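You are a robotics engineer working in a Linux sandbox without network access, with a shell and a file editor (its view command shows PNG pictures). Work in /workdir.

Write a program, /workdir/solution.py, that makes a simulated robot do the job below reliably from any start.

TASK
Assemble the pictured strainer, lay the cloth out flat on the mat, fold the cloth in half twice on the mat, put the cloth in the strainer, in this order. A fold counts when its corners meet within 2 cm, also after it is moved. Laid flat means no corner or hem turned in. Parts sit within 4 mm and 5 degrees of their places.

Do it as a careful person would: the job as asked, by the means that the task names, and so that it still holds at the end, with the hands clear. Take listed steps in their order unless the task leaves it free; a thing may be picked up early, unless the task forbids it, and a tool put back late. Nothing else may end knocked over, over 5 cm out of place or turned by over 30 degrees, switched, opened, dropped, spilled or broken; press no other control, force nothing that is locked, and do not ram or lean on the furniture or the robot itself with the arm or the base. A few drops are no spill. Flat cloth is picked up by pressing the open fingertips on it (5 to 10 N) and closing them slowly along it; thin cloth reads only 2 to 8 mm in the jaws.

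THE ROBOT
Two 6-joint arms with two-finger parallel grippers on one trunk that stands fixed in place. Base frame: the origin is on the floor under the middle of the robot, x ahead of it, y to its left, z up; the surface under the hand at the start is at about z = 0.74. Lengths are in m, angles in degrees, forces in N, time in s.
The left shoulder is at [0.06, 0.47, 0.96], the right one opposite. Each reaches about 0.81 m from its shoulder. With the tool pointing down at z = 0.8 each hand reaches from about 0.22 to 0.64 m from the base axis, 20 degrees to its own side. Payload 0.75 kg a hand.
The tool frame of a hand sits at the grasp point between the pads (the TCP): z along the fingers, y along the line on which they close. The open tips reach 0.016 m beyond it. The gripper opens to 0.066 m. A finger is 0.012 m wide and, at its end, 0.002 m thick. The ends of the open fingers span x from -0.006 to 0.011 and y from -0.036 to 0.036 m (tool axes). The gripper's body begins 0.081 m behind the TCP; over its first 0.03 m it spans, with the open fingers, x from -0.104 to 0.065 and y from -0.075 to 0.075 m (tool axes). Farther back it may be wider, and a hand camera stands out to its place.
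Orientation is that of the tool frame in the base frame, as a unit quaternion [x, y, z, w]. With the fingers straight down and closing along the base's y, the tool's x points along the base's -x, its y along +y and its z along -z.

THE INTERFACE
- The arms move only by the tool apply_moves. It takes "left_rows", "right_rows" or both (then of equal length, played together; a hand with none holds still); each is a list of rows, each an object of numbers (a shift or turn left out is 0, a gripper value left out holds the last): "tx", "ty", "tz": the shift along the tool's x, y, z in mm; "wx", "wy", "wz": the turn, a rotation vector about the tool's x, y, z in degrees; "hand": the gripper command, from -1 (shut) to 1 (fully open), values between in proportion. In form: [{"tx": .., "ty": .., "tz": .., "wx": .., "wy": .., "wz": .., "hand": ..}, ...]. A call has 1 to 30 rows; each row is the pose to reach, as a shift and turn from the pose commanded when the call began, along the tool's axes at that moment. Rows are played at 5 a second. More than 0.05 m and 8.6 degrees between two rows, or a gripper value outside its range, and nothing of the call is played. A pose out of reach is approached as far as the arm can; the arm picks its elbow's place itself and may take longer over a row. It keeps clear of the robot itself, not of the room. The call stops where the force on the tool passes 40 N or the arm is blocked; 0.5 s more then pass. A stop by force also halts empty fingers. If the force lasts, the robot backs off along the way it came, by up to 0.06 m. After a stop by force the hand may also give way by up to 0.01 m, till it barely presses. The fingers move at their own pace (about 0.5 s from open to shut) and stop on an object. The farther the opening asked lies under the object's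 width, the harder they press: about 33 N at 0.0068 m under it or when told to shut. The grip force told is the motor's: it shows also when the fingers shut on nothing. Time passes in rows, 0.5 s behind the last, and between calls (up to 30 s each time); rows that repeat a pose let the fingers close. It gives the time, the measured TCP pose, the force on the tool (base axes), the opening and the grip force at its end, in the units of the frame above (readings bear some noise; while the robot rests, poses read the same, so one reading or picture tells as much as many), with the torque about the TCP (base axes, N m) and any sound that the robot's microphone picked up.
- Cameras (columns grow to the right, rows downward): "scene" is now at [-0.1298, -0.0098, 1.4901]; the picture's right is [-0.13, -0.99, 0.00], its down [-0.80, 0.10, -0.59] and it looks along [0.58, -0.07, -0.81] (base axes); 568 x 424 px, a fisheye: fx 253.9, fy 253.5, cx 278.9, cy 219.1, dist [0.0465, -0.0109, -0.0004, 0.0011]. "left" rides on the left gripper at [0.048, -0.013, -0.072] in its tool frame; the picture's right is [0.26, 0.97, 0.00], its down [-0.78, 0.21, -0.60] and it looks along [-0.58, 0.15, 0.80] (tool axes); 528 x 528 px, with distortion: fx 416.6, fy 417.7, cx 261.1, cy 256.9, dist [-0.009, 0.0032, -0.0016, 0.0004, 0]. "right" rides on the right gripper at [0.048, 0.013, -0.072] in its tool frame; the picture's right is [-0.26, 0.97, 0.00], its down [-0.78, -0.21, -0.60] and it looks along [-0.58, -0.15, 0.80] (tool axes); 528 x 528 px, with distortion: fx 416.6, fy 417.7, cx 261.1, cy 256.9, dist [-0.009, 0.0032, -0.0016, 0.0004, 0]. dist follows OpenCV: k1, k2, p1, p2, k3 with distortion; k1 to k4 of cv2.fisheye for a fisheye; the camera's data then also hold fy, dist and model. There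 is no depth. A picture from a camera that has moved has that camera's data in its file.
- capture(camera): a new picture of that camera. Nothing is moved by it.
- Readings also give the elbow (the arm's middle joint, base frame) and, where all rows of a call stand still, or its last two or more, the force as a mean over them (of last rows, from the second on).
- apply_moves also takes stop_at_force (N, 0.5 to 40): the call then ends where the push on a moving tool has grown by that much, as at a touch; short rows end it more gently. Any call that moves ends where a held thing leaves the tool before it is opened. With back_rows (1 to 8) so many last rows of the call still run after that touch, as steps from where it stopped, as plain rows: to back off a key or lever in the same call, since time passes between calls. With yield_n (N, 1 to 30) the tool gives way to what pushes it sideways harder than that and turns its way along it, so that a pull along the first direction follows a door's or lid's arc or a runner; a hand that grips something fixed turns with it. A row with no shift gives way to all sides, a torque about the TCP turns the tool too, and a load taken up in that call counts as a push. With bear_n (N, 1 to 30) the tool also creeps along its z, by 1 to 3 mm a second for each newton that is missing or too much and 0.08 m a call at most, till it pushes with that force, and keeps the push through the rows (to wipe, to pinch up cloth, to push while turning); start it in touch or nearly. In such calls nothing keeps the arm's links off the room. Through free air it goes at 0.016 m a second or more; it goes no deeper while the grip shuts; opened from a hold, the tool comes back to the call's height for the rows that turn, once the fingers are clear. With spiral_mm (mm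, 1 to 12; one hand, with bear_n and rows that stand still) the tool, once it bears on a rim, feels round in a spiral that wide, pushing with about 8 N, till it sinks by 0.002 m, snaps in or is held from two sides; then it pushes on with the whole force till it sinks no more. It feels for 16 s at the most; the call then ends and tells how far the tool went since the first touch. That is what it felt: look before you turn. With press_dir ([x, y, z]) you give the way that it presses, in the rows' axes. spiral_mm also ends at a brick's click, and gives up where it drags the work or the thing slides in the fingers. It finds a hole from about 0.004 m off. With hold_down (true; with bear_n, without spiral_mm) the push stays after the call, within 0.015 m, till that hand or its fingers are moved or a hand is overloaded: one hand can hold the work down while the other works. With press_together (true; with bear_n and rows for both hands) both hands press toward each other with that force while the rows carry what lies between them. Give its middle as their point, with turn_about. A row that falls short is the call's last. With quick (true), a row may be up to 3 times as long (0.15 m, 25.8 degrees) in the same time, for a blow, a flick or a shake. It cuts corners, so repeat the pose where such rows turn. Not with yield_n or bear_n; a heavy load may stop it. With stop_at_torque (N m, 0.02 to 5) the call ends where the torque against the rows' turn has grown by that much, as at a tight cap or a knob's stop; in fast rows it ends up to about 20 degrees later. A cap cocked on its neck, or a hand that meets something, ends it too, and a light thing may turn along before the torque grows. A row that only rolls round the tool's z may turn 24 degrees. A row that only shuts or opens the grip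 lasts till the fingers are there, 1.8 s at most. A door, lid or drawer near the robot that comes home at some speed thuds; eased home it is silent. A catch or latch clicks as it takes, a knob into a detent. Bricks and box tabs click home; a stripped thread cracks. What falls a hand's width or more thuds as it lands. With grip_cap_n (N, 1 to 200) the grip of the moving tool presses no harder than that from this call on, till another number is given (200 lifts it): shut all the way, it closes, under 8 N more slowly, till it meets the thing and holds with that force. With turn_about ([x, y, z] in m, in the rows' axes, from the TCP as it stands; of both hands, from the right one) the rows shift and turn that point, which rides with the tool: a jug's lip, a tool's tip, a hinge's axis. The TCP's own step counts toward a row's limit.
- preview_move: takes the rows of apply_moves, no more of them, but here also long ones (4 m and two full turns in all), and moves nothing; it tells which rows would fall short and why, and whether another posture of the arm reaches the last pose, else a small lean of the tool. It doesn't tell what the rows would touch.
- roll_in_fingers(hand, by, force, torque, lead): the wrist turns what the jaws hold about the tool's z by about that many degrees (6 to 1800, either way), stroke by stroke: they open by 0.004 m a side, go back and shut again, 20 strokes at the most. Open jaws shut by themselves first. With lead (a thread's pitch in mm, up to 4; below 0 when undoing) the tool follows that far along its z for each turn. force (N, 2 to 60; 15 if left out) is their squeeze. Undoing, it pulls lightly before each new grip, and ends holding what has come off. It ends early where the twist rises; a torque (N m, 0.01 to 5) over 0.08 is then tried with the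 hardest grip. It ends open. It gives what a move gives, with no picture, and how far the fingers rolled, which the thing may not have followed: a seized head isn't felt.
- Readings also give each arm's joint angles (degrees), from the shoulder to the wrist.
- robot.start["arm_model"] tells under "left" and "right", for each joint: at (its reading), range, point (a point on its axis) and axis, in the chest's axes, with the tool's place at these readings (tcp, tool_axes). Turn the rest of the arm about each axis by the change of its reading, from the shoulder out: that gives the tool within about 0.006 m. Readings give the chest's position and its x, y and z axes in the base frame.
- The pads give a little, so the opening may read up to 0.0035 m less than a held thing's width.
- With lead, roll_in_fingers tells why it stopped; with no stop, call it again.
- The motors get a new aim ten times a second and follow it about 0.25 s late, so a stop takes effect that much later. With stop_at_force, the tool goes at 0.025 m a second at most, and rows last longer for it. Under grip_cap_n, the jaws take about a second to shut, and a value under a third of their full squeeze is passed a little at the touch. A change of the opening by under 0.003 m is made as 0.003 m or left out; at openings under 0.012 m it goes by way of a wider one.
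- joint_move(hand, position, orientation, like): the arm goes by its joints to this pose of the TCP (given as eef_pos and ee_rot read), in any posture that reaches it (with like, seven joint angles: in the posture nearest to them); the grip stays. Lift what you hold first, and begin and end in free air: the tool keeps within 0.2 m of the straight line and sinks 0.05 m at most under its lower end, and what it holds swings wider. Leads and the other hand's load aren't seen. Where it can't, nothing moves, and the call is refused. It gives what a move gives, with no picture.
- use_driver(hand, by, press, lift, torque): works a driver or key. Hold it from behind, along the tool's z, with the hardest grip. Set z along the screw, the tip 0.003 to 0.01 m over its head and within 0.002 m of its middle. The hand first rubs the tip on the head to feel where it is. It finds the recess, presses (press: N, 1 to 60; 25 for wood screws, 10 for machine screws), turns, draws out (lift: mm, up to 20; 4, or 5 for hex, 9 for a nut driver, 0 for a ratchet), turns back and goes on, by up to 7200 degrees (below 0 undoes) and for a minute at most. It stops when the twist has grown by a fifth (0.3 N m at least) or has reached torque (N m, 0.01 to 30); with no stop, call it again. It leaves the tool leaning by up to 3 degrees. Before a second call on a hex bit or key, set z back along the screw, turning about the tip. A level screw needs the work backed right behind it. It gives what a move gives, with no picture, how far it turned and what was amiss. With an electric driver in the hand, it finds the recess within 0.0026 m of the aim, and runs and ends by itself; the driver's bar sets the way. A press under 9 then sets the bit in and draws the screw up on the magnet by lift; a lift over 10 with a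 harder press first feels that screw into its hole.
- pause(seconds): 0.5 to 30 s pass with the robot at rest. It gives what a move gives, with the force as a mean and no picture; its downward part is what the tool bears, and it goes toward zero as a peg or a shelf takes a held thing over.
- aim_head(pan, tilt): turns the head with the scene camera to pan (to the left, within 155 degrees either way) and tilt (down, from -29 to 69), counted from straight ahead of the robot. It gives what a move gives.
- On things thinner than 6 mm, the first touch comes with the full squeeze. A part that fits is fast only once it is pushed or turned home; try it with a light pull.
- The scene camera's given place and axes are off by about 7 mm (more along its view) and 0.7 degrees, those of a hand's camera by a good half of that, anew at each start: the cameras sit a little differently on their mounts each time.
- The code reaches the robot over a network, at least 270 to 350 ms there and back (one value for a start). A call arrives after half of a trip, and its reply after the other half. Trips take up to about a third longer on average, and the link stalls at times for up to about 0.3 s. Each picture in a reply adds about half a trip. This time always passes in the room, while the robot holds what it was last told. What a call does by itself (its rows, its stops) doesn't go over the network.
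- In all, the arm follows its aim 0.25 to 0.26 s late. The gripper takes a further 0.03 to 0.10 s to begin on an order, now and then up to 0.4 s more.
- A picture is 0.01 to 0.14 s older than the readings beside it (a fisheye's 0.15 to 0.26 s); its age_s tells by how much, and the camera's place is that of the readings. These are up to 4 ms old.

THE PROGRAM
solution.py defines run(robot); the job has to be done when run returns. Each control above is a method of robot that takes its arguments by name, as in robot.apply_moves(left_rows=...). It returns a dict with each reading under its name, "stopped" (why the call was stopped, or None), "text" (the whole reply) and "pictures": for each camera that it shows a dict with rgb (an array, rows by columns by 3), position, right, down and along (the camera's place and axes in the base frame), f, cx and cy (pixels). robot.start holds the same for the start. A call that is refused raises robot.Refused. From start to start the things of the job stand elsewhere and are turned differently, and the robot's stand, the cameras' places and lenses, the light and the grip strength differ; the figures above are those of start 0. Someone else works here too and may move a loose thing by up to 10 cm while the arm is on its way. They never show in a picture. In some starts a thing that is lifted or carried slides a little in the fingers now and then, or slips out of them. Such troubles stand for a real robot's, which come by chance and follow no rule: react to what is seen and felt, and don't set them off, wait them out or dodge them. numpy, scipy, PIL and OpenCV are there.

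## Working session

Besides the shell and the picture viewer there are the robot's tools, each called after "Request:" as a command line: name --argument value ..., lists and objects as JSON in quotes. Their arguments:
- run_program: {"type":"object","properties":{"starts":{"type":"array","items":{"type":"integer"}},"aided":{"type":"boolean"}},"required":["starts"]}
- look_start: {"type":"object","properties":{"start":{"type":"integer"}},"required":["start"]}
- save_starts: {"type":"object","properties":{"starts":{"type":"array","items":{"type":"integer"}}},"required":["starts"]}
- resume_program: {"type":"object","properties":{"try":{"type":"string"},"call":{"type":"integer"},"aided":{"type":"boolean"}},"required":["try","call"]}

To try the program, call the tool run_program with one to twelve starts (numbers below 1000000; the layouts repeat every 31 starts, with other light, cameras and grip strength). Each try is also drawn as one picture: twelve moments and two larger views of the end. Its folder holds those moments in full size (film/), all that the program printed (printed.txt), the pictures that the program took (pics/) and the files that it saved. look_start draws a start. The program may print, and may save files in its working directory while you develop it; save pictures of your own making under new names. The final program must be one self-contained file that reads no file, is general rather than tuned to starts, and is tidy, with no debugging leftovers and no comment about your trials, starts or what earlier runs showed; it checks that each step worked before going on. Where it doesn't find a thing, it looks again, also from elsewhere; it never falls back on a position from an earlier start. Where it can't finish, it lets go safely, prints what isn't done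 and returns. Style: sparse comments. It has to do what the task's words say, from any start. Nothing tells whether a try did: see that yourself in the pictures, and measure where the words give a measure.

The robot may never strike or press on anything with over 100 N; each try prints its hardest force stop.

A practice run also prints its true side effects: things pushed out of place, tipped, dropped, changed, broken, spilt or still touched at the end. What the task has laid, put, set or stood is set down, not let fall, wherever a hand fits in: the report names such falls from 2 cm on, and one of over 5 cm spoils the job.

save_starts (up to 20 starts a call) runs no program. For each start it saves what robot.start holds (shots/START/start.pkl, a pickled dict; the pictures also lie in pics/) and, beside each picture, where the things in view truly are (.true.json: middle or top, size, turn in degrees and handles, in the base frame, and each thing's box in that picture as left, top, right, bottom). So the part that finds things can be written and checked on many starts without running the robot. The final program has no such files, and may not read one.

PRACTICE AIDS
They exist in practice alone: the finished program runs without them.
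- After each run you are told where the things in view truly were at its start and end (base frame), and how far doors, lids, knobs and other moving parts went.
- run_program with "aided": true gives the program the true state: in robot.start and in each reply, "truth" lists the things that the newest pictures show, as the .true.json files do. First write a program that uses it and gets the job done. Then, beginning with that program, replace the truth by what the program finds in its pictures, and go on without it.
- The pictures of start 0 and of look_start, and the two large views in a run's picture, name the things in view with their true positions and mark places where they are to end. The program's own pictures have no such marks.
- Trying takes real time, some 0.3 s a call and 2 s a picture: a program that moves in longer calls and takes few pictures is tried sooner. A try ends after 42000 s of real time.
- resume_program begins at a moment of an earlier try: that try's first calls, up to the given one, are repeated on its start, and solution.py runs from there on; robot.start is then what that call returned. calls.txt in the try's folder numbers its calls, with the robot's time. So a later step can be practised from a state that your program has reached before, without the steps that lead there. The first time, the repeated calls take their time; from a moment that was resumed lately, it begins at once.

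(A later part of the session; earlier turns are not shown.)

```bash
cd /workdir && cat src/20_arm.py
```

```text
# ---------------------------------------------------------------- arms

JOINTS = [0, 1, 3, 4, 5, 6]
FULL_OPEN = 0.066
TIP = 0.016
TRUNK_FRONT, TRUNK_TOP = 0.18, 1.09
# The soft joints: spring rates, sag per N m of gravity torque and half the friction band.
STIFFNESS = np.array([43.0, 265.0, 227.0, 10.4, 37.0, 10.4])
SAG = np.radians([0.0, 0.19, 0.22, 1.6, 0.6, 0.0])
BAND = np.radians([0.22, 0.58, 0.35, 0.08, 0.05, 0.2])
# Spread of the unknown errors: the arm's base pose, the joints' zeros and the camera's mount.
ERROR_SPREAD = np.r_[[0.005] * 3, [0.01] * 3, [0.015] * 3, [0.05] * 3, [0.003] * 3, [0.005] * 3]
SAFE_HEIGHT = 0.87
FOREARM_RADIUS = 0.03
HAND = Shape([[(-8, -22, -30), (8, 22, 0)], [(-18, -46, -81), (18, 46, -30)], [(-35, -76, -102), (35, 76, -76)],
              [(-122, -25, -150), (0, 25, -100)], [(30, -27, -100), (65, 27, -66)], [(-35, -35, -230), (35, 35, -100)]],
             None, spacing=15)


def tips(T):
    return apply(T, [0, 0, TIP])


def hand_gap(A, B):
    return min(HAND.distance(A, apply(B, HAND.points)), HAND.distance(B, apply(A, HAND.points)))


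def arm_gap(joints):
    """The least distance between the two arms' hands and forearms at these joint angles."""
    hands = [arm.tool(q) for arm, q in joints.items()]
    forearms = [np.linspace(*arm.chain(q)[1][[2, 4]], 20) for arm, q in joints.items()]
    return min(hand_gap(*hands), *(HAND.distance(T, line) - FOREARM_RADIUS for T, line in zip(hands, forearms[::-1])))


class Arm:
    """Kinematics, calibration and command state of one arm. Joint angles are as the motors read them."""

    def __init__(self, name, start):
        model = start['arm_model'][name]
        chest = np.array(start['chest position'])
        self.name = name
        self.side = 1 if name == 'left' else -1
        self.home = np.radians(model['at'])[JOINTS]
        self.limits = np.radians(model['range'])[JOINTS]
        self.points = np.array(model['point'])[JOINTS] + chest
        self.axes = unit(np.array(model['axis'])[JOINTS])
        self.tcp = pose(np.array(model['tcp']) + chest, orthonormal(np.array(model['tool_axes']).T))
        self.shoulder = self.points[1]
        camera = View(start['pictures'][name], 1)
        self.given_mount, self.lens = inverse(self.tcp) @ camera.given, (camera.f, camera.c)
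        self.set_errors(np.zeros(18))
        self.q = self.goal = self.aim = self.home.copy()
        self.lost = True
        self.way = np.zeros(6)
        self.bias = np.zeros(6)
        self.width = start[name + '_width']
        self.balance = np.ones(3)
        self.fingers = None

    def set_errors(self, errors):
        self.base = nudged(pose(self.shoulder), errors[:6]) @ pose(-self.shoulder)
        self.zeros = errors[6:12]
        self.mount = nudged(self.given_mount, errors[12:])

    def chain(self, q):
        R, t = np.eye(3), np.zeros(3)
        points, axes = np.empty((6, 3)), np.empty((6, 3))
        for i in range(6):
            points[i], axes[i] = R @ self.points[i] + t, R @ self.axes[i]
            Q = turn(axes[i] * (q[i] - self.home[i]))
            R, t = Q @ R, Q @ (t - points[i]) + points[i]
        return pose(t, R) @ self.tcp, points, axes

    def jacobian(self, q):
        T, points, axes = self.chain(q)
        return T, np.r_[np.cross(axes, T[:3, 3] - points).T, axes.T]

    def solve(self, target, q):
        """Joint angles that put the nominal chain at the target, or None."""
        for _ in range(30):
            T, J = self.jacobian(q)
            error = difference(target, T)
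            if np.abs(error).max() < 2e-5:
                return q
            step = np.linalg.solve(J.T @ J + 1e-6 * np.eye(6), J.T @ error)
            q = q + step * min(1, 0.6 / np.abs(step).max())
        return None

    def tool(self, q=None):
        """Where the tool truly is."""
        return self.base @ self.chain((self.q if q is None else q) + self.zeros)[0]

    def reach(self, T, near=None, margin=3.0):
        """Joint angles for a true tool pose, with the elbow up and clear of limits and singularities, or None."""
        target = inverse(self.base) @ T
        wrist = apply(target, [0, 0, -norm(self.points[4] - self.tcp[:3, 3])])
        if wrist[0] < TRUNK_FRONT and abs(wrist[1]) < 0.25 and wrist[2] < TRUNK_TOP:
            return None
        wrist = wrist - self.shoulder
        if norm(wrist) > norm(self.points[2] - self.shoulder) + norm(self.points[4] - self.points[2]):
            return None
        if near is None:
            q = np.radians([heading(wrist) * self.axes[0, 2], 20, 95, 0, 50, 0])
            seed, _, axes = self.chain(q)
            q[5] = difference(target, seed)[3:] @ axes[5]
        else:
            q = near + self.zeros
        q = self.solve(target, q)
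        if q is None:
            return None
        q = wrap(q, 2 * np.pi) - self.zeros
        low = np.maximum(self.limits[:, 0], np.radians([-180, -180, 22, -110, 8, -180]))
        high = np.minimum(self.limits[:, 1], np.radians([180, 180, 165, 110, 180, 180]))
        return q if np.all((q > low + np.radians(margin)) & (q < high - np.radians(margin))) else None

    def command(self, q, force):
        """The joint command that brings the arm to q against gravity and friction, and pushes with force."""
        T, points, axes = self.chain(q)
        masses = [((points[1] + points[2]) / 2, 0.8, 1), ((points[2] + points[4]) / 2, 0.7, 2),
                  (points[4] + 0.09 * T[:3, 2], 0.6, 5)]
        gravity = sum((np.cross(p - points, -9.8 * m * UP) * axes).sum(1) * (np.arange(6) <= last)
                      for p, m, last in masses)
        torque = np.cross(axes, T[:3, 3] - points) @ force
        return q - SAG * gravity + BAND * self.way + self.bias + torque / STIFFNESS

    def read(self, reply):
        q = np.radians(reply[self.name + '_joint angles'])[JOINTS]
        T, J = self.jacobian(q)
        error = np.array(reply[self.name + '_eef_pos']) - T[:3, 3]
        self.q = q + J[:3].T @ np.linalg.solve(J[:3] @ J[:3].T + 0.01 * np.eye(3), error)
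        self.width = reply[self.name + '_width']
        self.grip_force = reply[self.name + '_grasp_force']

    def bearing(self, p):
        return heading(np.asarray(p)[:2] - self.shoulder[:2])

    def drawn_in(self, T, distance):
        return shifted(T, -toward(self.bearing(T[:3, 3])) * distance)

    def leaned_out(self, R, p, degrees):
        return turn(np.cross(toward(self.bearing(p)), UP) * np.radians(degrees)) @ R

    def viewpoint(self, target, R, distance, pixel_row=-0.2):
        """The tool pose from which the hand camera sees the target, a little off the fingers' side of the picture."""
        ray = R @ self.mount[:3, :3] @ unit([0, pixel_row, 1])
        return pose(target - ray * distance - R @ self.mount[:3, 3], R)


class Rig:
    """The robot: both arms, in true poses, and the cameras."""

    def __init__(self, robot):
        self.robot = robot
        self.left, self.right = self.arms = Arm('left', robot.start), Arm('right', robot.start)
        self.scene_error = np.zeros(6)
        self.scene_balance = np.ones(3)
        self.stopped = None
        self.holding = []

    def other(self, arm):
        return self.right if arm is self.left else self.left

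    def take(self, reply):
        for arm in self.arms:
            arm.read(reply)
        self.stopped = reply['stopped'] or next((line for line in reply['text'].splitlines() if 'out of reach' in line), None)

    def look(self, arm=None):
        """A picture of the arm's hand camera, or of the scene camera."""
        name = arm.name if arm else 'scene'
        picture = self.robot.capture(camera=name)['pictures'][name]
        if arm is None:
            view = View(picture, self.scene_balance)
            view.T = nudged(view.given, self.scene_error)
        else:
            view = View(picture, arm.balance, arm.fingers)
            q = arm.solve(view.given @ inverse(arm.given_mount), arm.q)
            view.q = arm.q = arm.q if q is None else q
            view.T = arm.tool() @ arm.mount
        view.arm = arm
        dbg_view(view)  # DBG
        return view

    def rise(self, arm, height, width=None):
        """Straight up, drawing in toward the shoulder if the arm would not reach."""
        T = arm.tool(arm.goal)
        for inward in np.arange(0, 0.2, 0.01):
            goal = arm.drawn_in(shifted(T, UP * height), inward)
            if arm.reach(goal, arm.goal) is not None:
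                return self.move(arm, goal, step=0.025, width=width)

    def look_at(self, arm, target, yaw, lean, distance, pixel_row=-0.1):
        """A picture of the target from the reachable pose nearest to the wanted one."""
        for extra in (0, 4, 8, 12, 16, 20, 24, 28, 32, 36, 40, 45, 50, -8, -16, -24):
            R = arm.leaned_out(tool_down(yaw, lean), target, extra)
            T = arm.viewpoint(target, R, distance + 0.002 * max(extra, 0), pixel_row)
            if T[2, 3] > SAFE_HEIGHT and arm.reach(T, margin=4) is not None and self.way({arm: T}):
                self.go({arm: T})
                return [self.look(arm)]
        return []

    def rest(self, seconds):
        self.take(self.robot.pause(seconds=seconds))

    def sync(self, arm, q):
        """Go to q by a joint move, after which the commanded pose is known."""
        arm.way, arm.bias = np.sign(q - arm.q), np.zeros(6)
        aim = arm.command(q, np.zeros(3))
        T = arm.chain(aim)[0]
        with contextlib.suppress(self.robot.Refused):
            self.take(self.robot.joint_move(hand=arm.name, position=T[:3, 3].tolist(),
                                            orientation=Rotation.from_matrix(T[:3, :3]).as_quat().tolist(),
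                                            like=np.insert(np.degrees(aim), 2, 0.0).tolist()))
            arm.goal, arm.aim, arm.lost = q, aim, False

    def play(self, paths, widths=None, forces=None, **options):
        """Follow joint paths of equal length. Widths and forces may be given per arm, as one value or one per row."""
        count = len(next(iter(paths.values())))
        aims, grips = {}, {}
        for arm, path in paths.items():
            push = np.broadcast_to((forces or {}).get(arm, np.zeros(3)), (count, 3))
            aims[arm] = [arm.aim]
            for before, q, force in zip([arm.goal] + list(path), path, push):
                arm.way = np.where(np.abs(q - before) > np.radians(0.03), np.sign(q - before), arm.way)
                aims[arm].append(arm.command(q, force))
            if (widths or {}).get(arm) is not None:
                grips[arm] = np.broadcast_to(widths[arm], count)
            arm.goal = path[-1]
        rows = []
        for i in range(count):
            steps = [difference(arm.chain(a[i + 1])[0], arm.chain(a[i])[0]) for arm, a in aims.items()]
            parts = int(max(max(norm(s[:3]) / 0.048, np.degrees(norm(s[3:])) / 8.3) for s in steps)) + 1
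            rows += [(i, {arm: a[i] + (a[i + 1] - a[i]) * k / parts for arm, a in aims.items()})
                     for k in range(1, parts + 1)]
        for first in range(0, len(rows), 30):
            batch = rows[first:first + 30]
            call = {arm.name + '_rows': [self.row(arm, row[arm], grips[arm][i] if arm in grips else None)
                                         for i, row in batch] for arm in paths}
            self.take(self.robot.apply_moves(**call, **options))
            for arm in paths:
                arm.aim = batch[-1][1][arm]
            dbg_play(self, paths, forces, first + 30 >= len(rows))  # DBG
            if self.stopped:
                for arm in paths:
                    arm.goal, arm.lost, arm.bias = arm.q, True, np.zeros(6)
                    arm.aim = arm.command(arm.q, np.zeros(3))
                return False
        return True

    @staticmethod
    def row(arm, aim, width):
        step = inverse(arm.chain(arm.aim)[0]) @ arm.chain(aim)[0]
        values = np.r_[step[:3, 3] * 1000, np.degrees(rotvec(step[:3, :3]))]
        row = dict(zip(('tx', 'ty', 'tz', 'wx', 'wy', 'wz'), values.tolist()))
        if width is not None:
            row['hand'] = float(np.clip(2 * width / FULL_OPEN - 1, -1, 1))
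        return row

    @staticmethod
    def lines(routes, step, begin=None):
        """Joint paths along straight lines through each arm's poses, all arms passing them together."""
        paths = {arm: [begin[arm] if begin else arm.goal] for arm in routes}
        for leg in zip(*routes.values()):
            starts = [arm.tool(paths[arm][-1]) for arm in routes]
            moves = [difference(T, S) for T, S in zip(leg, starts)]
            count = int(max(max(norm(m[:3]) / step, np.degrees(norm(m[3:])) / 7) for m in moves)) + 1
            for arm, S, m in zip(routes, starts, moves):
                for k in range(1, count + 1):
                    T = nudged(S, m * k / count)
                    ways = (arm.reach(arm.drawn_in(T, inward), paths[arm][-1], margin=0) for inward in np.arange(0, 0.08, 0.003))
                    q = next((q for q in ways if q is not None), None)
                    if q is None or np.abs(q - paths[arm][-1]).max() > 1:
                        raise Failed(f'the {arm.name} arm does not reach its way')
                    paths[arm].append(q)
        return {arm: path[1:] for arm, path in paths.items()}

    def follow(self, routes, step=0.035, **options):
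        for arm, route in routes.items():
            arm.bias = arm.bias * np.exp(-norm(route[-1][:3, 3] - arm.tool(arm.goal)[:3, 3]) / 0.1)
        return self.play(self.lines(routes, step), **options)

    def move(self, arm, *poses, step=0.035, width=None, force=np.zeros(3), **options):
        return self.follow({arm: poses}, step, widths={arm: width}, forces={arm: force}, **options)

    def travel(self, goals, widths=None):
        """Free moves by the joints, for hands that are above the things on the table."""
        paths = {}
        for arm, T in goals.items():
            q = arm.reach(T, margin=0)
            if q is None:
                raise Failed(f'the {arm.name} arm does not reach its goal')
            if arm.lost:
                self.sync(arm, arm.q)
            paths[arm], arm.bias = q, np.zeros(6)
        count = 1
        for arm, q in paths.items():
            marks = [arm.tool(arm.goal + (q - arm.goal) * t) for t in np.linspace(0, 1, 9)]
            moves = np.array([difference(b, a) for a, b in zip(marks, marks[1:])])
            count = max(count, int(8 * max(norm(moves[:, :3]).max() / 0.044, np.degrees(norm(moves[:, 3:]).max()) / 7.8)) + 1)
        return self.play({arm: np.linspace(arm.goal, q, count + 1)[1:] for arm, q in paths.items()},
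                         widths if isinstance(widths, dict) else dict.fromkeys(paths, widths))

    def way(self, goals):
        """Stages of free moves to the goals in which the arms keep apart, or None."""
        def apart(stages):
            joints = [{arm: arm.goal for arm in self.arms}]
            for stage in stages:
                joints.append(joints[-1] | {arm: arm.reach(T, margin=0) for arm, T in stage.items()})
            return all(q is not None for qs in joints for q in qs.values()) and all(
                arm_gap({arm: a[arm] + (b[arm] - a[arm]) * t for arm in a}) > least
                for a, b in zip(joints, joints[1:]) for t in np.linspace(0.1, 1, 12))

        least = min(0.008, arm_gap({arm: arm.goal for arm in self.arms}))
        free = [arm for arm in self.arms if arm not in self.holding]
        back = {arm: shifted(arm.tool(arm.goal), [0, 0.09 * arm.side, 0.01]) for arm in free}
        short = {arm: shifted(T, [0, 0.09 * arm.side, 0.01]) for arm, T in goals.items()}
        parked = {arm: self.parked(arm) for arm in free}
        ways = [[goals], [short, goals], [back, goals], [back, short, goals], [parked, goals], [back, parked, goals],
                [parked, short, goals]]
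        return next(filter(apart, ways), None)

    def go(self, goals, widths=FULL_OPEN):
        """Free moves at a safe height; a free arm makes room."""
        for _ in range(3):
            for arm in self.arms:
                if arm not in self.holding and tips(arm.tool())[2] < SAFE_HEIGHT - 0.025:
                    self.rise(arm, SAFE_HEIGHT - tips(arm.tool(arm.goal))[2])
            way = self.way(goals)
            dbg('NO WAY') if not way else None  # DBG
            if way and all(self.travel(stage, widths) for stage in way):
                return
            for arm in set(self.arms) - set(self.holding):
                with contextlib.suppress(Failed):
                    self.move(arm, shifted(arm.tool(arm.goal), [0, 0.05 * arm.side, 0]))
        raise Failed('the hands are in each other\'s way')

    def settle(self, arms, tolerance=0.001, turn_tolerance=0.5, tries=4):
        """Correct what sag and friction have left between the arms and their goals."""
        for _ in range(tries):
            off = [arm for arm in arms if not self.arrived(arm, tolerance, turn_tolerance)]
            if not off:
                return True
            for arm in off:
                error = arm.goal - arm.q
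                error[np.abs(error) < np.radians([0.05, 0.05, 0.05, 0.12, 0.08, 0.25])] = 0
                arm.way = np.where(error * arm.way > 0, arm.way, np.where(error == 0, arm.way, np.sign(error) * 0.9))
                arm.bias = arm.bias + 0.7 * np.clip(error, -0.04, 0.04)
            self.play({arm: [arm.goal] for arm in off})
        return all(self.arrived(arm, tolerance, turn_tolerance) for arm in arms)

    @staticmethod
    def arrived(arm, tolerance, turn_tolerance):
        error = difference(arm.tool(arm.goal), arm.tool())
        return norm(error[:3]) < tolerance and np.degrees(norm(error[3:])) < turn_tolerance

    def grip(self, arms, width, force=np.zeros(3), **options):
        return self.play({arm: [arm.goal] for arm in arms}, {arm: width for arm in arms},
                         {arm: force for arm in arms}, **options)

    @staticmethod
    def parked(arm):
        return pose([0.34, 0.56 * arm.side, 0.98], tool_down(0))

    def park(self, *arms):
        away = [arm for arm in arms or self.arms if norm(difference(arm.tool(), self.parked(arm))) > 0.05 or arm.width < 0.06]
        if away:
            self.go({arm: self.parked(arm) for arm in away})
```

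```bash
cd /workdir && cat src/70_cloth.py
```

```text
# ---------------------------------------------------------------- handling the cloth

PRESS = 6.0
EMPTY = 0.0007
FIRM = 0.0014
LEANS = np.array([np.zeros(3)] + [toward(way) * size for size in range(4, 62, 4) for way in range(0, 360, 30)])
# The open fingertips close along a heading and meet at the spot, while the hand slides that way by so much.
# Slack is how far the heading may be changed; another try is made so much farther along it.
Pinch = collections.namedtuple('Pinch', 'spot closing opening slide scoop slack creep press', defaults=(0, 0, 0, 0, PRESS))


def upright(T):
    """A tool's lean, as a rotation vector in degrees, and its orientation without it."""
    lean = unit(np.cross(T[:3, 2], UP)) * np.degrees(np.arccos(min(1, -T[2, 2])))
    return lean, turn(-np.radians(lean)) @ T[:3, :3]


def pairings(options):
    """Choices of one (cost, poses...) for each arm in which the arms keep apart: their costs and first poses, cheapest first."""
    for choice in sorted(itertools.product(*options.values()), key=lambda c: sum(option[0] for option in c)):
        poses = {arm: option[1] for arm, option in zip(options, choice)}
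        if len(choice) == 1 or (all(hand_gap(A, B) > 0.011 for A, B in zip(choice[0][1:], choice[1][1:]))
                                and arm_gap({arm: arm.reach(T, margin=-3) for arm, T in poses.items()}) > 0.008):
            yield sum(option[0] for option in choice), poses


def together(options):
    return next(pairings(options), (np.inf, None))


class Handling:
    """Looking at, pinching, carrying and releasing cloth with one hand or both."""

    def __init__(self, rig, mat, sieve):
        self.rig, self.mat, self.sieve = rig, mat, sieve
        self.middle = mat[:3, 3]
        dish = sieve @ inverse(SIEVE_SEAT)
        self.obstacles = [(DISH, dish), (SIEVE, sieve)] + [(RAIL, dish @ seat) for seat in RAIL_SEATS]

    def ground(self, p):
        if square_distance(self.sieve, p) < 0.101:
            return self.sieve[2, 3] + MESH_HEIGHT
        return MAT_TOP if square_distance(self.mat, p) < MAT_HALF else TABLE

    def crowding(self, T):
        """A cost for a hand close to the strainer, the table or what stands behind the mat; infinite if too close."""
        body = apply(T, HAND.points)
        low = body[body[:, 2] < 0.85]
        room = body[body[:, 0] > 0.22, 2].min(initial=1) - MAT_TOP + 0.005
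        if len(low):
            room = min([room] + [shape.distance(S, low) for shape, S in self.obstacles])
        behind = body[body[:, 1] < self.middle[1] + 0.3] - self.middle
        beyond = (behind[:, 0] - MAT_HALF - 0.15 * behind[:, 2]).max(initial=0)
        return np.inf if room < 0.003 else 100 * (max(0, 0.012 - room) + beyond)

    # ------------------------------------------------------------ looking

    def viewpoints(self, arm, centre, radius, shares=(1, 0.6, 0.2)):
        """Costs and poses from which the hand camera sees a circle on the table, steeply and whole."""
        marks = centre + np.array([toward(way) * radius * size for way in range(0, 360, 30) for size in (0.6, 1)])
        found = []
        for share, lean, row in itertools.product(shares, range(-18, 31, 6), (-0.2, -0.1, 0)):
            T = arm.viewpoint(centre, tool_down(arm.bearing(centre) * share + 70 * min(share, 0), lean), 0.12 + 1.7 * radius, row)
            if T[2, 3] > SAFE_HEIGHT + 0.05 and arm.reach(T, margin=4) is not None:
                own = apply(inverse(T @ arm.mount), marks)
                seen = View.sample(~arm.fingers, own[:, :2] / own[:, 2:] * arm.lens[0] + arm.lens[1])
                found.append((lean / 20 + 10 * (1 - seen.mean()) + self.crowding(T), T))
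        return sorted(found, key=lambda option: option[0])[:20]

    def look(self, centre, radius=0.19):
        """Two pictures of the cloth's place: one from each free hand, or both from the hand that gets there."""
        centre = at(centre, self.ground(centre))
        options = {arm: self.viewpoints(arm, centre, radius) for arm in self.rig.arms if arm not in self.rig.holding}
        options = {arm: found for arm, found in options.items() if found}
        if len(options) == 2 and abs(centre[1]) < 0.2 and together(options)[1]:
            self.rig.go(together(options)[1])
            return Sight([self.rig.look(arm) for arm in options], centre)
        views = []
        for arm in sorted(options, key=lambda arm: options[arm][0][0] - arm.side * centre[1] * 10)[:1]:
            for found in (options[arm], [] if self.rig.holding else self.viewpoints(arm, centre, radius, (-arm.side, arm.side * 0.01 - 0.8))):
                for _, T in found[:1]:
                    self.rig.go({arm: T})
                    views.append(self.rig.look(arm))
        if not views:
            raise Failed('no hand camera gets to see the cloth')
        return Sight(views, centre)

    def find(self, guess=None, radius=0.19):
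        """A sight of the whole cloth."""
        def places():
            if guess is not None:
                yield guess
            self.rig.park()
            yield from cloth_places(self.rig.look())
            yield from (self.middle + [dx, dy, 0] for dx, dy in ((0.08, 0.33), (0, 0), (-0.05, -0.325), (0, 0.55)))

        for place in places():
            with contextlib.suppress(Failed):
                sight = self.look(place, radius)
                if sight.found and not sight.whole:
                    sight = self.look(sight.middle, 0.22)
                if sight.found:
                    return sight
        raise Failed('the cloth was not found')

    # ------------------------------------------------------------ planning

    def grips(self, arm, pinch, flip):
        """Costs and tool poses for the pinch, with the hand camera on one side of the closing line."""
        found = []
        for swerve, lean in itertools.product(np.arange(-pinch.slack, pinch.slack + 1, 15), range(-44, 45, 4)):
            closing = pinch.closing + swerve
            R = turn(np.cross(toward(closing), UP) * np.radians(pinch.scoop)) @ tool_down(closing + flip, lean)
            height = self.ground(pinch.spot) + 0.006 * abs(R[2, 0]) + pinch.opening / 2 * abs(R[2, 1])
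            end = pose(at(pinch.spot, height) - R[:, 2] * TIP, R)
            T = shifted(end, -toward(closing) * pinch.slide)
            if all(arm.reach(S, margin=2) is not None for S in (T, backed(T, 0.05), end)):
                cost = abs(swerve) / 15 + abs(lean) / 20 + abs(wrap(closing + flip - arm.bearing(pinch.spot))) / 120 + self.crowding(T)
                found += [(cost, T, end)] * bool(cost < np.inf and self.crowding(end) < np.inf)
        return found

    def holds(self, arm, point, before, swing, lean):
        """Costs and poses with the fingertips at point that follow the pose before, turned by swing and leaned as wanted."""
        leaned, R = upright(before)
        roll = arm.reach(before, margin=-3)[5]
        twists = (0, 9, -9) if abs(roll) > 2.6 else (0,)
        costs = norm(LEANS - lean) / 10 + (norm(LEANS - leaned) / 12) ** 2
        for i, twist in itertools.product(np.argsort(costs), twists):
            S = turn(np.radians(LEANS[i])) @ spin(swing + twist) @ R
            T = pose(point - S[:, 2] * TIP, S)
            joints = arm.reach(T, margin=2)
            if joints is not None and abs(joints[5] - roll) < 2.8 and self.crowding(T) < 2:
                yield costs[i] + abs(twist) / 10, T, nudged(before, difference(T, before) / 2)

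    def plan(self, poses, routes, turns=None, lean=0):
        """Cost and poses that take the fingertips through the routes, turning them about the vertical by so many degrees."""
        begin = {arm: arm.reach(T, margin=-3) for arm, T in poses.items()}
        if any(q is None for q in begin.values()):
            return np.inf, None
        total, legs = 0, []
        for i in range(len(next(iter(routes.values())))):
            for count in (1, 20, 90):
                cost, leg = together({arm: list(itertools.islice(self.holds(
                    arm, np.array(routes[arm][i], float), T, np.diff(turns[arm], prepend=0)[i] if turns else 0, lean), count))
                    for arm, T in poses.items()})
                if leg:
                    break
            else:
                return np.inf, None
            total, poses, legs = total + cost, leg, legs + [leg]
        try:
            self.rig.lines({arm: [leg[arm] for leg in legs] for arm in poses}, 0.03, begin)
        except Failed:
            return np.inf, None
        return total / len(legs), legs

    def choose(self, pinches, routes=None, turns=None):
        """The cost and the poses of the best way to make the pinches and then follow the routes."""
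        options = {(arm, flip): self.grips(arm, pinch, flip) for arm, pinch in pinches.items() for flip in (90, -90)}
        best = np.inf, None
        for flips in itertools.product((90, -90), repeat=len(pinches)):
            for cost, poses in itertools.islice(pairings({arm: options[arm, flip] for arm, flip in zip(pinches, flips)}), 0, 12, 4):
                if cost < best[0] and self.way_up(poses):
                    cost += self.plan(poses, routes, turns)[0] if routes else 0
                    best = min(best, (cost, poses), key=lambda b: b[0])
                    if cost < np.inf:
                        break
        return best

    # ------------------------------------------------------------ touching

    def way_up(self, poses, sweep=np.zeros(3)):
        """Routes that take the hands from these poses, after a level sweep, up to a safe height."""
        routes = {}
        for arm, T in poses.items():
            p, back = tips(T) + sweep, at(-T[:3, 2], 0)
            routes[arm] = [p, p + back * 0.02 + UP * 0.035, at(p + back * 0.06, max(SAFE_HEIGHT, p[2] + 0.06))][0 if sweep.any() else 1:]
        legs = self.plan(poses, routes)[1]
        return legs and {arm: [leg[arm] for leg in legs] for arm in poses}

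    def pinch(self, pinches, poses, least=FIRM, tries=3):
        """Come down on the cloth and pinch it; a hand that gets too little tries again, wider. True if every hand holds some."""
        rig, arms = self.rig, list(poses)
        if len(arms) + len(rig.holding) == 1:
            rig.park(rig.other(arms[0]))
        above = self.way_up(poses)
        rig.go({arm: above[arm][-1] for arm in arms}, {arm: pinches[arm].opening for arm in arms})
        rig.follow({arm: [above[arm][0], backed(T, 0.016)] for arm, T in poses.items()}, 0.025)
        rig.holding += arms
        for left in reversed(range(tries)):
            if rig.stopped or not self.gather(pinches, poses):
                return False
            arms = [arm for arm in arms if arm.width < least]
            if not arms or not left:
                break
            pinches = {arm: pinches[arm]._replace(spot=pinches[arm].spot + toward(pinches[arm].closing) * pinches[arm].creep,
                                                  opening=min(pinches[arm].opening + 0.012, FULL_OPEN)) for arm in arms}
            poses = {arm: shifted(poses[arm], toward(pinches[arm].closing) * pinches[arm].creep) for arm in arms}
            rig.follow({arm: [shifted(arm.tool(arm.goal), UP * 0.004)] for arm in arms}, widths=dict.fromkeys(arms, 0.02))
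            rig.follow({arm: [backed(T, 0.016)] for arm, T in poses.items()}, 0.008, widths={arm: pinches[arm].opening for arm in arms})
        return self.has_cloth()

    def gather(self, pinches, poses):
        """Press the open fingertips down and close them slowly."""
        rig, arms = self.rig, list(poses)
        rig.settle(arms, 0.002, 1, 2)
        if not rig.follow({arm: [shifted(T, -UP * 0.001)] for arm, T in poses.items()}, 0.006):
            return False
        rig.play({arm: [arm.goal] * 2 for arm in arms}, None, {arm: np.outer([0.5, 1], -pinches[arm].press * UP) for arm in arms})
        dbg('pressed', [(arm.name, mm(difference(arm.tool(), T)), last_force(arm), np.round(T[:3, 0], 1), int(norm(upright(T)[0]))) for arm, T in poses.items()])  # DBG
        shares = np.linspace(0, 1, 6)[1:]
        routes = {arm: [shifted(T, at(pinches[arm].spot - tips(T), -pinches[arm].opening / 2 * abs(T[2, 1])) * s) for s in shares]
                  for arm, T in poses.items()}
        done = rig.play(rig.lines(routes, 0.05), {arm: pinches[arm].opening * (1 - shares) for arm in arms},
                        {arm: -pinches[arm].press * UP for arm in arms})
        dbg('pinched', [(arm.name, arm.width, mm(difference(arm.tool(), routes[arm][-1]))[:3]) for arm in arms], [round(pinches[arm].opening * 1000) for arm in arms])  # DBG
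        return done

    def has_cloth(self):
        return not self.rig.stopped and all(arm.width > EMPTY for arm in self.rig.holding)

    def held_at(self):
        return {arm: tips(arm.tool(arm.goal)) for arm in self.rig.holding}

    def carry(self, routes, turns=None, step=0.025, lean=0):
        """Take the fingertips through the routes. True if the cloth is still held at the end."""
        legs = self.plan({arm: arm.tool(arm.goal) for arm in routes}, routes, turns, lean)[1]
        if legs is None:
            raise Failed('the hands do not reach the cloth\'s place')
        self.rig.follow({arm: [leg[arm] for leg in legs] for arm in routes}, step)
        return self.has_cloth()

    def release(self, way=np.zeros(3), opening=0.03, sweep=0.0, lift=0.0):
        """Open while the hands move along way, which unrolls the pinched hem, and rise."""
        rig = self.rig
        arms, rig.holding = rig.holding, []
        shares = np.linspace(0, 1, 4)[1:]
        poses = {arm: arm.tool(arm.goal) for arm in arms}
        legs = self.plan(poses, {arm: [tips(T) + way * opening / 2 + UP * lift] for arm, T in poses.items()})[1] or [poses]
        routes = {arm: [nudged(T, difference(legs[0][arm], T) * s) for s in shares] for arm, T in poses.items()}
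        paths = rig.lines(routes, 0.05)
        rig.play(paths, {arm: np.linspace(0, opening, len(path) + 1)[1:] for arm, path in paths.items()})
        dbg_cloth('opened', self, DBG.get('pairs'))  # DBG
        poses = {arm: arm.tool(arm.goal) for arm in arms}
        rig.follow(self.way_up(poses, way * sweep) or self.way_up(poses) or {arm: [shifted(T, UP * 0.1)] for arm, T in poses.items()}, 0.018)

    def put_down(self):
        """Lower whatever the hands still hold, and let go."""
        points = self.held_at()
        with contextlib.suppress(Failed):
            if max(p[2] for p in points.values()) > MAT_TOP + 0.03:
                low = {arm: np.clip(at(p, 0), self.middle + [-0.12, -0.12, 0.02], self.middle + [0.1, 0.35, 0.02]) for arm, p in points.items()}
                self.carry({arm: [at(low[arm], p[2]), low[arm]] for arm, p in points.items()})
        self.release()
```

```bash
cd /workdir && cat src/75_steps.py
```

```text
# ---------------------------------------------------------------- spreading, folding and stowing the cloth

VARIANT = dict(hem=0, hem_release=0, way=180, opening=0.04, release=0, two=0, two_opening=0.05, two_press=10, two_release=0, stow=0)  # DBG
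RELEASES = [dict(opening=0.05), dict(opening=0.024, sweep=0.035), dict(opening=0.016, sweep=0.028, lift=0.005), dict(opening=0.06, still=True)]  # DBG
# Where the fingertips meet, along the hem and inward from a corner (mm), the closing's angle from inward, opening and slide.
STYLES = [(14, 11, 0, 32, 0), (14, 16, 0, 40, 0), (16, 24, 0, 40, 0), (45, 9, 90, 40, 20)]


def landing(end, way, length, drag):
    """A way for the fingertips that lays hanging cloth down so that it trails behind them."""
    s = np.linspace(0, 1, 8)[:, None]
    return list(end - way * (length + drag) * (1 - s) + UP * length * (1 - 0.25 * s - 0.75 * s ** 2.5))


def part(routes, first, end=None):
    return {arm: route[first:end] for arm, route in routes.items()}


class Laundry(Handling):
    def __init__(self, rig, mat, sieve):
        super().__init__(rig, mat, sieve)
        # The flat cloth's place: on the mat, and as far as it allows in both arms' reach.
        self.place = self.middle + [-0.02, np.clip(-0.4 * self.middle[1], -0.02, 0.01), 0]

    def on_mat(self, points, margin=0.0):
        return square_distance(self.mat, points).max() < MAT_HALF - margin

    def easy_turn(self, arm, point):
        """The turn about the vertical after which the wrist is in the middle of its range at point."""
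        here = tips(arm.tool(arm.goal))
        yaw = heading(-upright(arm.tool(arm.goal))[1][:, 0])
        return arm.bearing(point) - arm.bearing(here) - wrap(yaw - arm.bearing(here))

    def lay(self, routes, way, style):
        """Follow the routes down to the mat and let go there."""
        if not self.carry(routes, step=0.018, lean=np.cross(-way, UP) * 30 * (style == 2)):
            return False
        dbg_cloth('laid', self, DBG.get('pairs')); dbg([(arm.name, int(norm(upright(arm.tool())[0])), mm(tips(arm.tool()) - routes[arm][-1])) for arm in routes], dbg_widths(self))  # DBG
        options = dict(RELEASES[style])
        self.release(way * (not options.pop('still', False)), **options)
        return True

    # ------------------------------------------------------------ spreading

    def hang_by_corner(self, sight, skip):
        """Lift the cloth by a corner and draw it down leftward over the mat, so that the opposite corner trails."""
        rig = self.rig
        corners = sight.corners[skip:] + sight.corners[:skip]
        for arm, corner in itertools.product(rig.arms, corners):
            pinches = {arm: Pinch(corner.place + corner.inward * 0.015, heading(corner.inward) + 90, 0.042, slack=45)}
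            cost, poses = self.choose(pinches)
            if cost < 8:
                break
        else:
            raise Failed('no corner of the cloth is in reach')
        dbg('CORNER', arm.name, corner.place, corner.doubt, 'off', dbg_off(self, corner.place), cost)  # DBG
        if not self.pinch(pinches, poses, tries=2):
            return False
        start, p = np.array([0.42, min(self.middle[1], -0.01), 1.13]), self.held_at()[arm]
        if arm is rig.right:
            start, end = start - [0.06, 0.08, 0.04], at([0.34, 0.13], MAT_TOP + 0.02)
        else:
            end = at(start + [0, 0.36, 0], MAT_TOP + 0.02)
        inward = unit(at(start - p, 0))
        rising = [p + inward * 0.03 + UP * 0.11, at(p + inward * 0.11, 1.09), start]
        if not self.carry({arm: rising}, {arm: np.array([0, 0.6, 1]) * self.easy_turn(arm, start)}):
            return False
        rig.rest(1)
        return self.carry({arm: [start + [0, 0.02, -0.04], end]}, step=0.02) and arm is rig.left

    def open_out(self):
        """The right hand takes the hem near the trailing corner. Stretched and laid down, the cloth shows a whole hem."""
        rig, held = self.rig, self.held_at()[self.rig.left]
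        sight = self.look(held - [0, 0.29, 0], 0.15)
        dbg_cloth('kite', self)  # DBG
        if not sight.found:
            return False
        tip = int(np.argmax(norm(sight.outline[:, :2] - held[:2])))
        walks = [sight.walk(tip, way * np.arange(160)) for way in (1, -1)]
        spot = min((walk[np.argmax(norm(walk - walk[0]) > 0.075)] for walk in walks), key=lambda p: p[0])
        inward = sight.inward(spot, 0.02)
        pinches = {rig.right: Pinch(spot + inward * 0.011, heading(inward), 0.032, slack=30, creep=0.006)}
        poses = self.choose(pinches)[1]
        dbg('tip', sight.outline[tip], 'off', dbg_off(self, sight.outline[tip]), norm(sight.outline[tip] - held), 'spot', spot)  # DBG
        if not poses or not self.pinch(pinches, poses, tries=2):
            return False
        points = self.held_at()
        width, y = norm(points[rig.left] - points[rig.right]), self.middle[1] + 0.055

        def line(x, z, width):
            return {arm: np.array([x, y + arm.side * width / 2, z]) for arm in rig.arms}

        stages = [{arm: at(p - [0, arm.side * 0.02, 0], 0.83) for arm, p in points.items()}, line(0.35, 0.99, width - 0.04)]
        if not self.carry({arm: [stage[arm] for stage in stages] for arm in rig.arms}):
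            return False
        if not self.carry({arm: [p] for arm, p in line(0.35, 0.99, width + 0.05).items()}, step=0.008):
            return False
        taut = tips(rig.left.tool())[1] - tips(rig.right.tool())[1]
        dbg('stretched', width, taut, dbg_widths(self))  # DBG
        stages = [line(0.33, 0.96, taut - 0.008), line(0.53, MAT_TOP + 0.014, taut - 0.008)]
        if not self.carry({arm: [stage[arm] for stage in stages] for arm in rig.arms}, step=0.02):
            return False
        self.release()
        return True

    def hem_job(self, sight, a, b):
        """Pinches at the corners a (left hand) and b, and the way from there to hanging over the mat's far side."""
        rig, along = self.rig, unit(b.place - a.place)
        inward = np.cross(UP, along)
        inward *= np.sign(inward @ (sight.points.mean(0) - a.place))
        inset, depth, angle, opening, slide = np.array(STYLES[VARIANT['hem']]) / [1000, 1000, 1, 1000, 1000]
        pinches = {arm: Pinch(corner.place + along * arm.side * inset + inward * depth, heading(along * arm.side if angle else inward),
                              opening, slide, slack=45, creep=0.006) for arm, corner in zip(rig.arms, (a, b))}
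        width = min(max(norm(b.place - a.place), 0.262), 0.272) - 2 * inset + 0.003
        middle, swing = (a.place + b.place) / 2 + inward * depth, wrap(-90 - heading(along))
        gathered = depth + opening / 2 * (angle == 0)
        path = landing(self.place + [gathered - SIDE / 2, 0, 0.008], toward(180), SIDE - gathered, 0.015)
        lifts = [middle + inward * 0.01 + UP * 0.04, at(middle + inward * 0.04, 0.87), at(middle * 0.6 + path[0] * 0.4, 0.96),
                 at(middle * 0.3 + path[0] * 0.7, 1.02), path[0] + UP * 0.035]
        shares = [0, 0, 0.4, 0.8, 1] + [1] * len(path)
        widths = width - np.array([0.006, 0.02, 0.02, 0.01, 0] + [0] * len(path))
        routes = {arm: [p - spin(swing * s) @ along * arm.side * w / 2 for p, s, w in zip(lifts + path, shares, widths)] for arm in rig.arms}
        turns = dict.fromkeys(rig.arms, swing * np.array(shares))
        cost, poses = self.choose(pinches, routes, turns)
        return cost + abs(swing) / 60 + 2 * ((spin(swing) @ inward)[0] < 0), pinches, poses, routes, turns

    def lay_by_hem(self, sight, hems):
        """Lift the cloth by two neighbouring corners and lay it on the mat toward the robot."""
        best = np.inf,
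        for doubt, a, b in hems:
            for pair in ((a, b), (b, a)):
                if doubt < best[0] and pair[0].place[1] > pair[1].place[1] - 0.08:
                    job = self.hem_job(sight, *pair)
                    dbg('hem', doubt, job[0], [dbg_off(self, c.place) for c in pair], [c.place[:2] for c in pair])  # DBG
                    best = min(best, (doubt + job[0] / 2,) + job[1:], key=lambda b: b[0])
        if best[0] == np.inf:
            raise Failed('no hem of the cloth is in reach')
        _, pinches, poses, routes, turns = best
        if not (self.pinch(pinches, poses) and self.carry(part(routes, 0, 1)) and self.carry(part(routes, 1, 5), part(turns, 1, 5))):
            return False
        self.rig.rest(0.8)
        dbg_cloth('curtain', self); dbg(dbg_widths(self))  # DBG
        return self.lay(part(routes, 5), toward(180), VARIANT['hem_release'])

    def lies_flat(self, sight):
        if sight.area < 0.93:
            return False
        corners, sides, stray = sight.rectangle()
        dbg('flat?', sight.area, mm(sides[:3]), mm(sides[3:]), stray, [dbg_off(self, p) for p in corners], corners.mean(0) - self.place, heading(corners[3] + corners[2] - corners[0] - corners[1]))  # DBG
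        return sides.min() > 0.256 and stray < 0.012 and self.on_mat(corners, -0.008)

    def spread(self, sight=None):
        """Lay the cloth flat on the mat; returns the sight of it."""
        hem_tries = misses = 0
        for _ in range(14):
            sight = sight or self.find()
            DBG['pairs'] = None; dbg_cloth('STATE', self); dbg_time()  # DBG
            if self.lies_flat(sight):
                return sight
            hems = [hem for hem in sight.hems() if hem[0] < 13]
            by_hem = hems and sight.area > 0.42 and hem_tries < (4 if sight.area > 0.7 else 2)
            try:
                if by_hem:
                    hem_tries += 1
                    DBG['hems'] += 1; k = DBG['hems']; VARIANT.update(hem=k % 4, hem_release=(k + k // 4) % 3); dbg('HEM', VARIANT['hem'], VARIANT['hem_release'])  # DBG
                    done = self.lay_by_hem(sight, hems[:3])
                else:
                    hem_tries = 0
                    done = self.hang_by_corner(sight, misses % 3) and self.open_out()
                    misses = 0 if done else misses + 1
            except Failed as trouble:
                dbg('TROUBLE', trouble)  # DBG
                hem_tries, done = 4 if by_hem else 0, False
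            dbg('STEP', 'hem' if by_hem else 'corner', done, dbg_widths(self))  # DBG
            if self.rig.holding:
                self.put_down()
            sight = self.find(self.place + [0, 0.03 * (not by_hem), 0] if done else sight.middle)
        raise Failed('the cloth could not be laid flat')

    # ------------------------------------------------------------ folding

    def hang_job(self, pinches, length, tail, way, swing=0.0, drag=0.04):
        """Cost, poses, routes and turns for lifting cloth that then hangs by length, and laying it along way from tail on."""
        middle = np.mean([pinch.spot for pinch in pinches.values()], 0)
        path = landing(tail + way * length + UP * 0.009, way, length - 0.004, drag)
        top = path[0][2] + (0.015 if tail[2] < MAT_TOP + 0.01 else 0.05)
        lifts = [middle + UP * 0.04, at(middle, top), at(path[0], top)]
        shares = np.array([0, 0] + [1] * (len(path) + 1))
        routes = {arm: [p + spin(swing * s) @ (pinch.spot - middle) for p, s in zip(lifts + path, shares)] for arm, pinch in pinches.items()}
        turns = dict.fromkeys(pinches, swing * shares)
        cost, poses = self.choose(pinches, routes, turns)
        return cost + abs(swing) / 90, pinches, poses, routes, turns, way

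    def fold_jobs(self, ends, insets, place, way, **pinch):
        """The ways of lifting the cloth along the line between the ends, so that both halves hang, and laying it down."""
        along = unit(ends[1] - ends[0])
        spots = [ends[0] + along * insets[0], ends[1] - along * insets[1]][:1 + (insets[1] > 0)]
        for arms in itertools.permutations(self.rig.arms, len(spots)):
            if len(spots) == 1 or (spots[0] - spots[1])[1] * arms[0].side > -0.04:
                pinches = {arm: Pinch(spot, heading(along) + 90, **pinch) for arm, spot in zip(arms, spots)}
                swing = wrap(heading(way) + 90 - heading(along), 180)
                for swing in [swing] + [swing - 180 * np.sign(swing)] * bool(abs(swing) > 60):
                    offset = spin(swing) @ (np.mean(spots, 0) - np.mean(ends, 0))
                    yield self.hang_job(pinches, SIDE / 2 - pinch['opening'] / 2, place + offset - way * SIDE / 4, way, swing)

    def fold(self, jobs, release, least=FIRM):
        cost, pinches, poses, routes, turns, way = min(jobs, key=lambda job: job[0], default=[np.inf] * 6)
        if cost == np.inf:
            raise Failed('the hands do not reach across the cloth')
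        dbg('fold plan', cost, [(arm.name, p.spot[:2], int(turns[arm][-1])) for arm, p in pinches.items()], heading(way))  # DBG
        crease = np.mean([p.spot for p in pinches.values()], 0); DBG['pairs'] = dbg_pairs(self, crease, list(pinches.values())[0].closing)  # DBG
        if not self.pinch(pinches, poses, least):
            return False
        dbg_cloth('gathered', self, DBG['pairs']); [self.rig.look(arm) for arm in pinches]  # DBG
        if not self.carry(part(routes, 0, 2), step=0.018):
            return False
        if not self.carry(part(routes, 2, 3), part(turns, 2, 3), step=0.018):
            return False
        self.rig.rest(0.8)
        dbg_cloth('lifted', self, DBG['pairs']); dbg(dbg_widths(self), [tips(arm.tool()) for arm in pinches]); self.rig.look()  # DBG
        return self.lay(part(routes, 3), way, release)

    def strip_place(self, way):
        y = self.middle[1]
        if way % 180 == 0:
            return at([0.375, y - 0.025 if y > 0.075 or y < -0.025 else y + 0.025 if y < 0.025 else y - 0.015], MAT_TOP)
        if way % 90 == 0:
            return at([0.43, 0.05 if y > -0.025 else -0.05], MAT_TOP)
        return at([0.435, y + np.clip(-y, -0.02, 0.02)], MAT_TOP)

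    def fold_once(self, sight):
        quad = sight.rectangle()[0]
        middles = (quad + np.roll(quad, -1, 0)) / 2
        way = VARIANT['way']
        self.folded = self.strip_place(way)
        self.way = self.first_way = toward(way)
        return self.fold(self.fold_jobs(middles[[3, 1]], (0.025, 0.025), self.folded, self.way, opening=VARIANT['opening']), VARIANT['release'])

    def fold_again(self, sight):
        quad = sight.quad()
        middles = sorted((quad + np.roll(quad, -1, 0)) / 2, key=lambda p: norm(p - quad.mean(0)))[:2]
        ends = sorted(middles, key=lambda p: p @ self.way)
        self.folded = at([0.38, np.clip(-0.02, self.middle[1] - 0.09, self.middle[1] + 0.09)], MAT_TOP)
        insets = [(0.018, 0.018), (0.045, 0), (0.0675, 0)][VARIANT['two']]
        options = dict(opening=VARIANT['two_opening'], press=VARIANT['two_press'])
        ways = [toward(heading(ends[1] - ends[0]) + side) for side in (90, -90)]
        way = min(ways, key=lambda way: way @ [0.7, 1, 0])
        self.way = way
        return self.fold(self.fold_jobs(ends, insets, self.folded, way, **options), VARIANT['two_release'])

    # ------------------------------------------------------------ stowing

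    def stow(self, sight, style, place):
        """Lay the folded cloth into the sieve."""
        arm, quad, way = self.rig.right, sight.quad(), self.way
        middle = quad.mean(0)
        crease = max((quad + np.roll(quad, -1, 0)) / 2, key=lambda p: p @ way)
        diagonal = unit(self.way + self.first_way) * (1 if style == 1 else -1)
        if style in (0, 4):
            pinch = Pinch(crease - way * 0.012, heading(-way), 0.056, press=10) if style == 0 else Pinch(crease - way * 0.035, heading(-way), 0.05, 0.025, 12, press=10)
            length, tail, drag = SIDE / 2 - 0.038, place - way * SIDE / 4, 0.02
        elif style in (1, 2):
            pinch = Pinch(max(quad, key=lambda p: p @ diagonal) - diagonal * 0.022, heading(diagonal) + 90, 0.056, press=10)
            way = diagonal * np.sign(diagonal @ [-0.5, -1, 0])
            length, tail, drag = 0.168, place - way * 0.095, 0.015
        else:
            pinch = Pinch(middle, heading(way), 0.066, press=10)
            length, tail, drag = 0.036, place - way * 0.036, -0.035
        dbg('stow', style, place)  # DBG
        return self.fold([self.hang_job({arm: pinch}, length, tail, way, drag=drag)], 3 if style == 3 else 0)
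```

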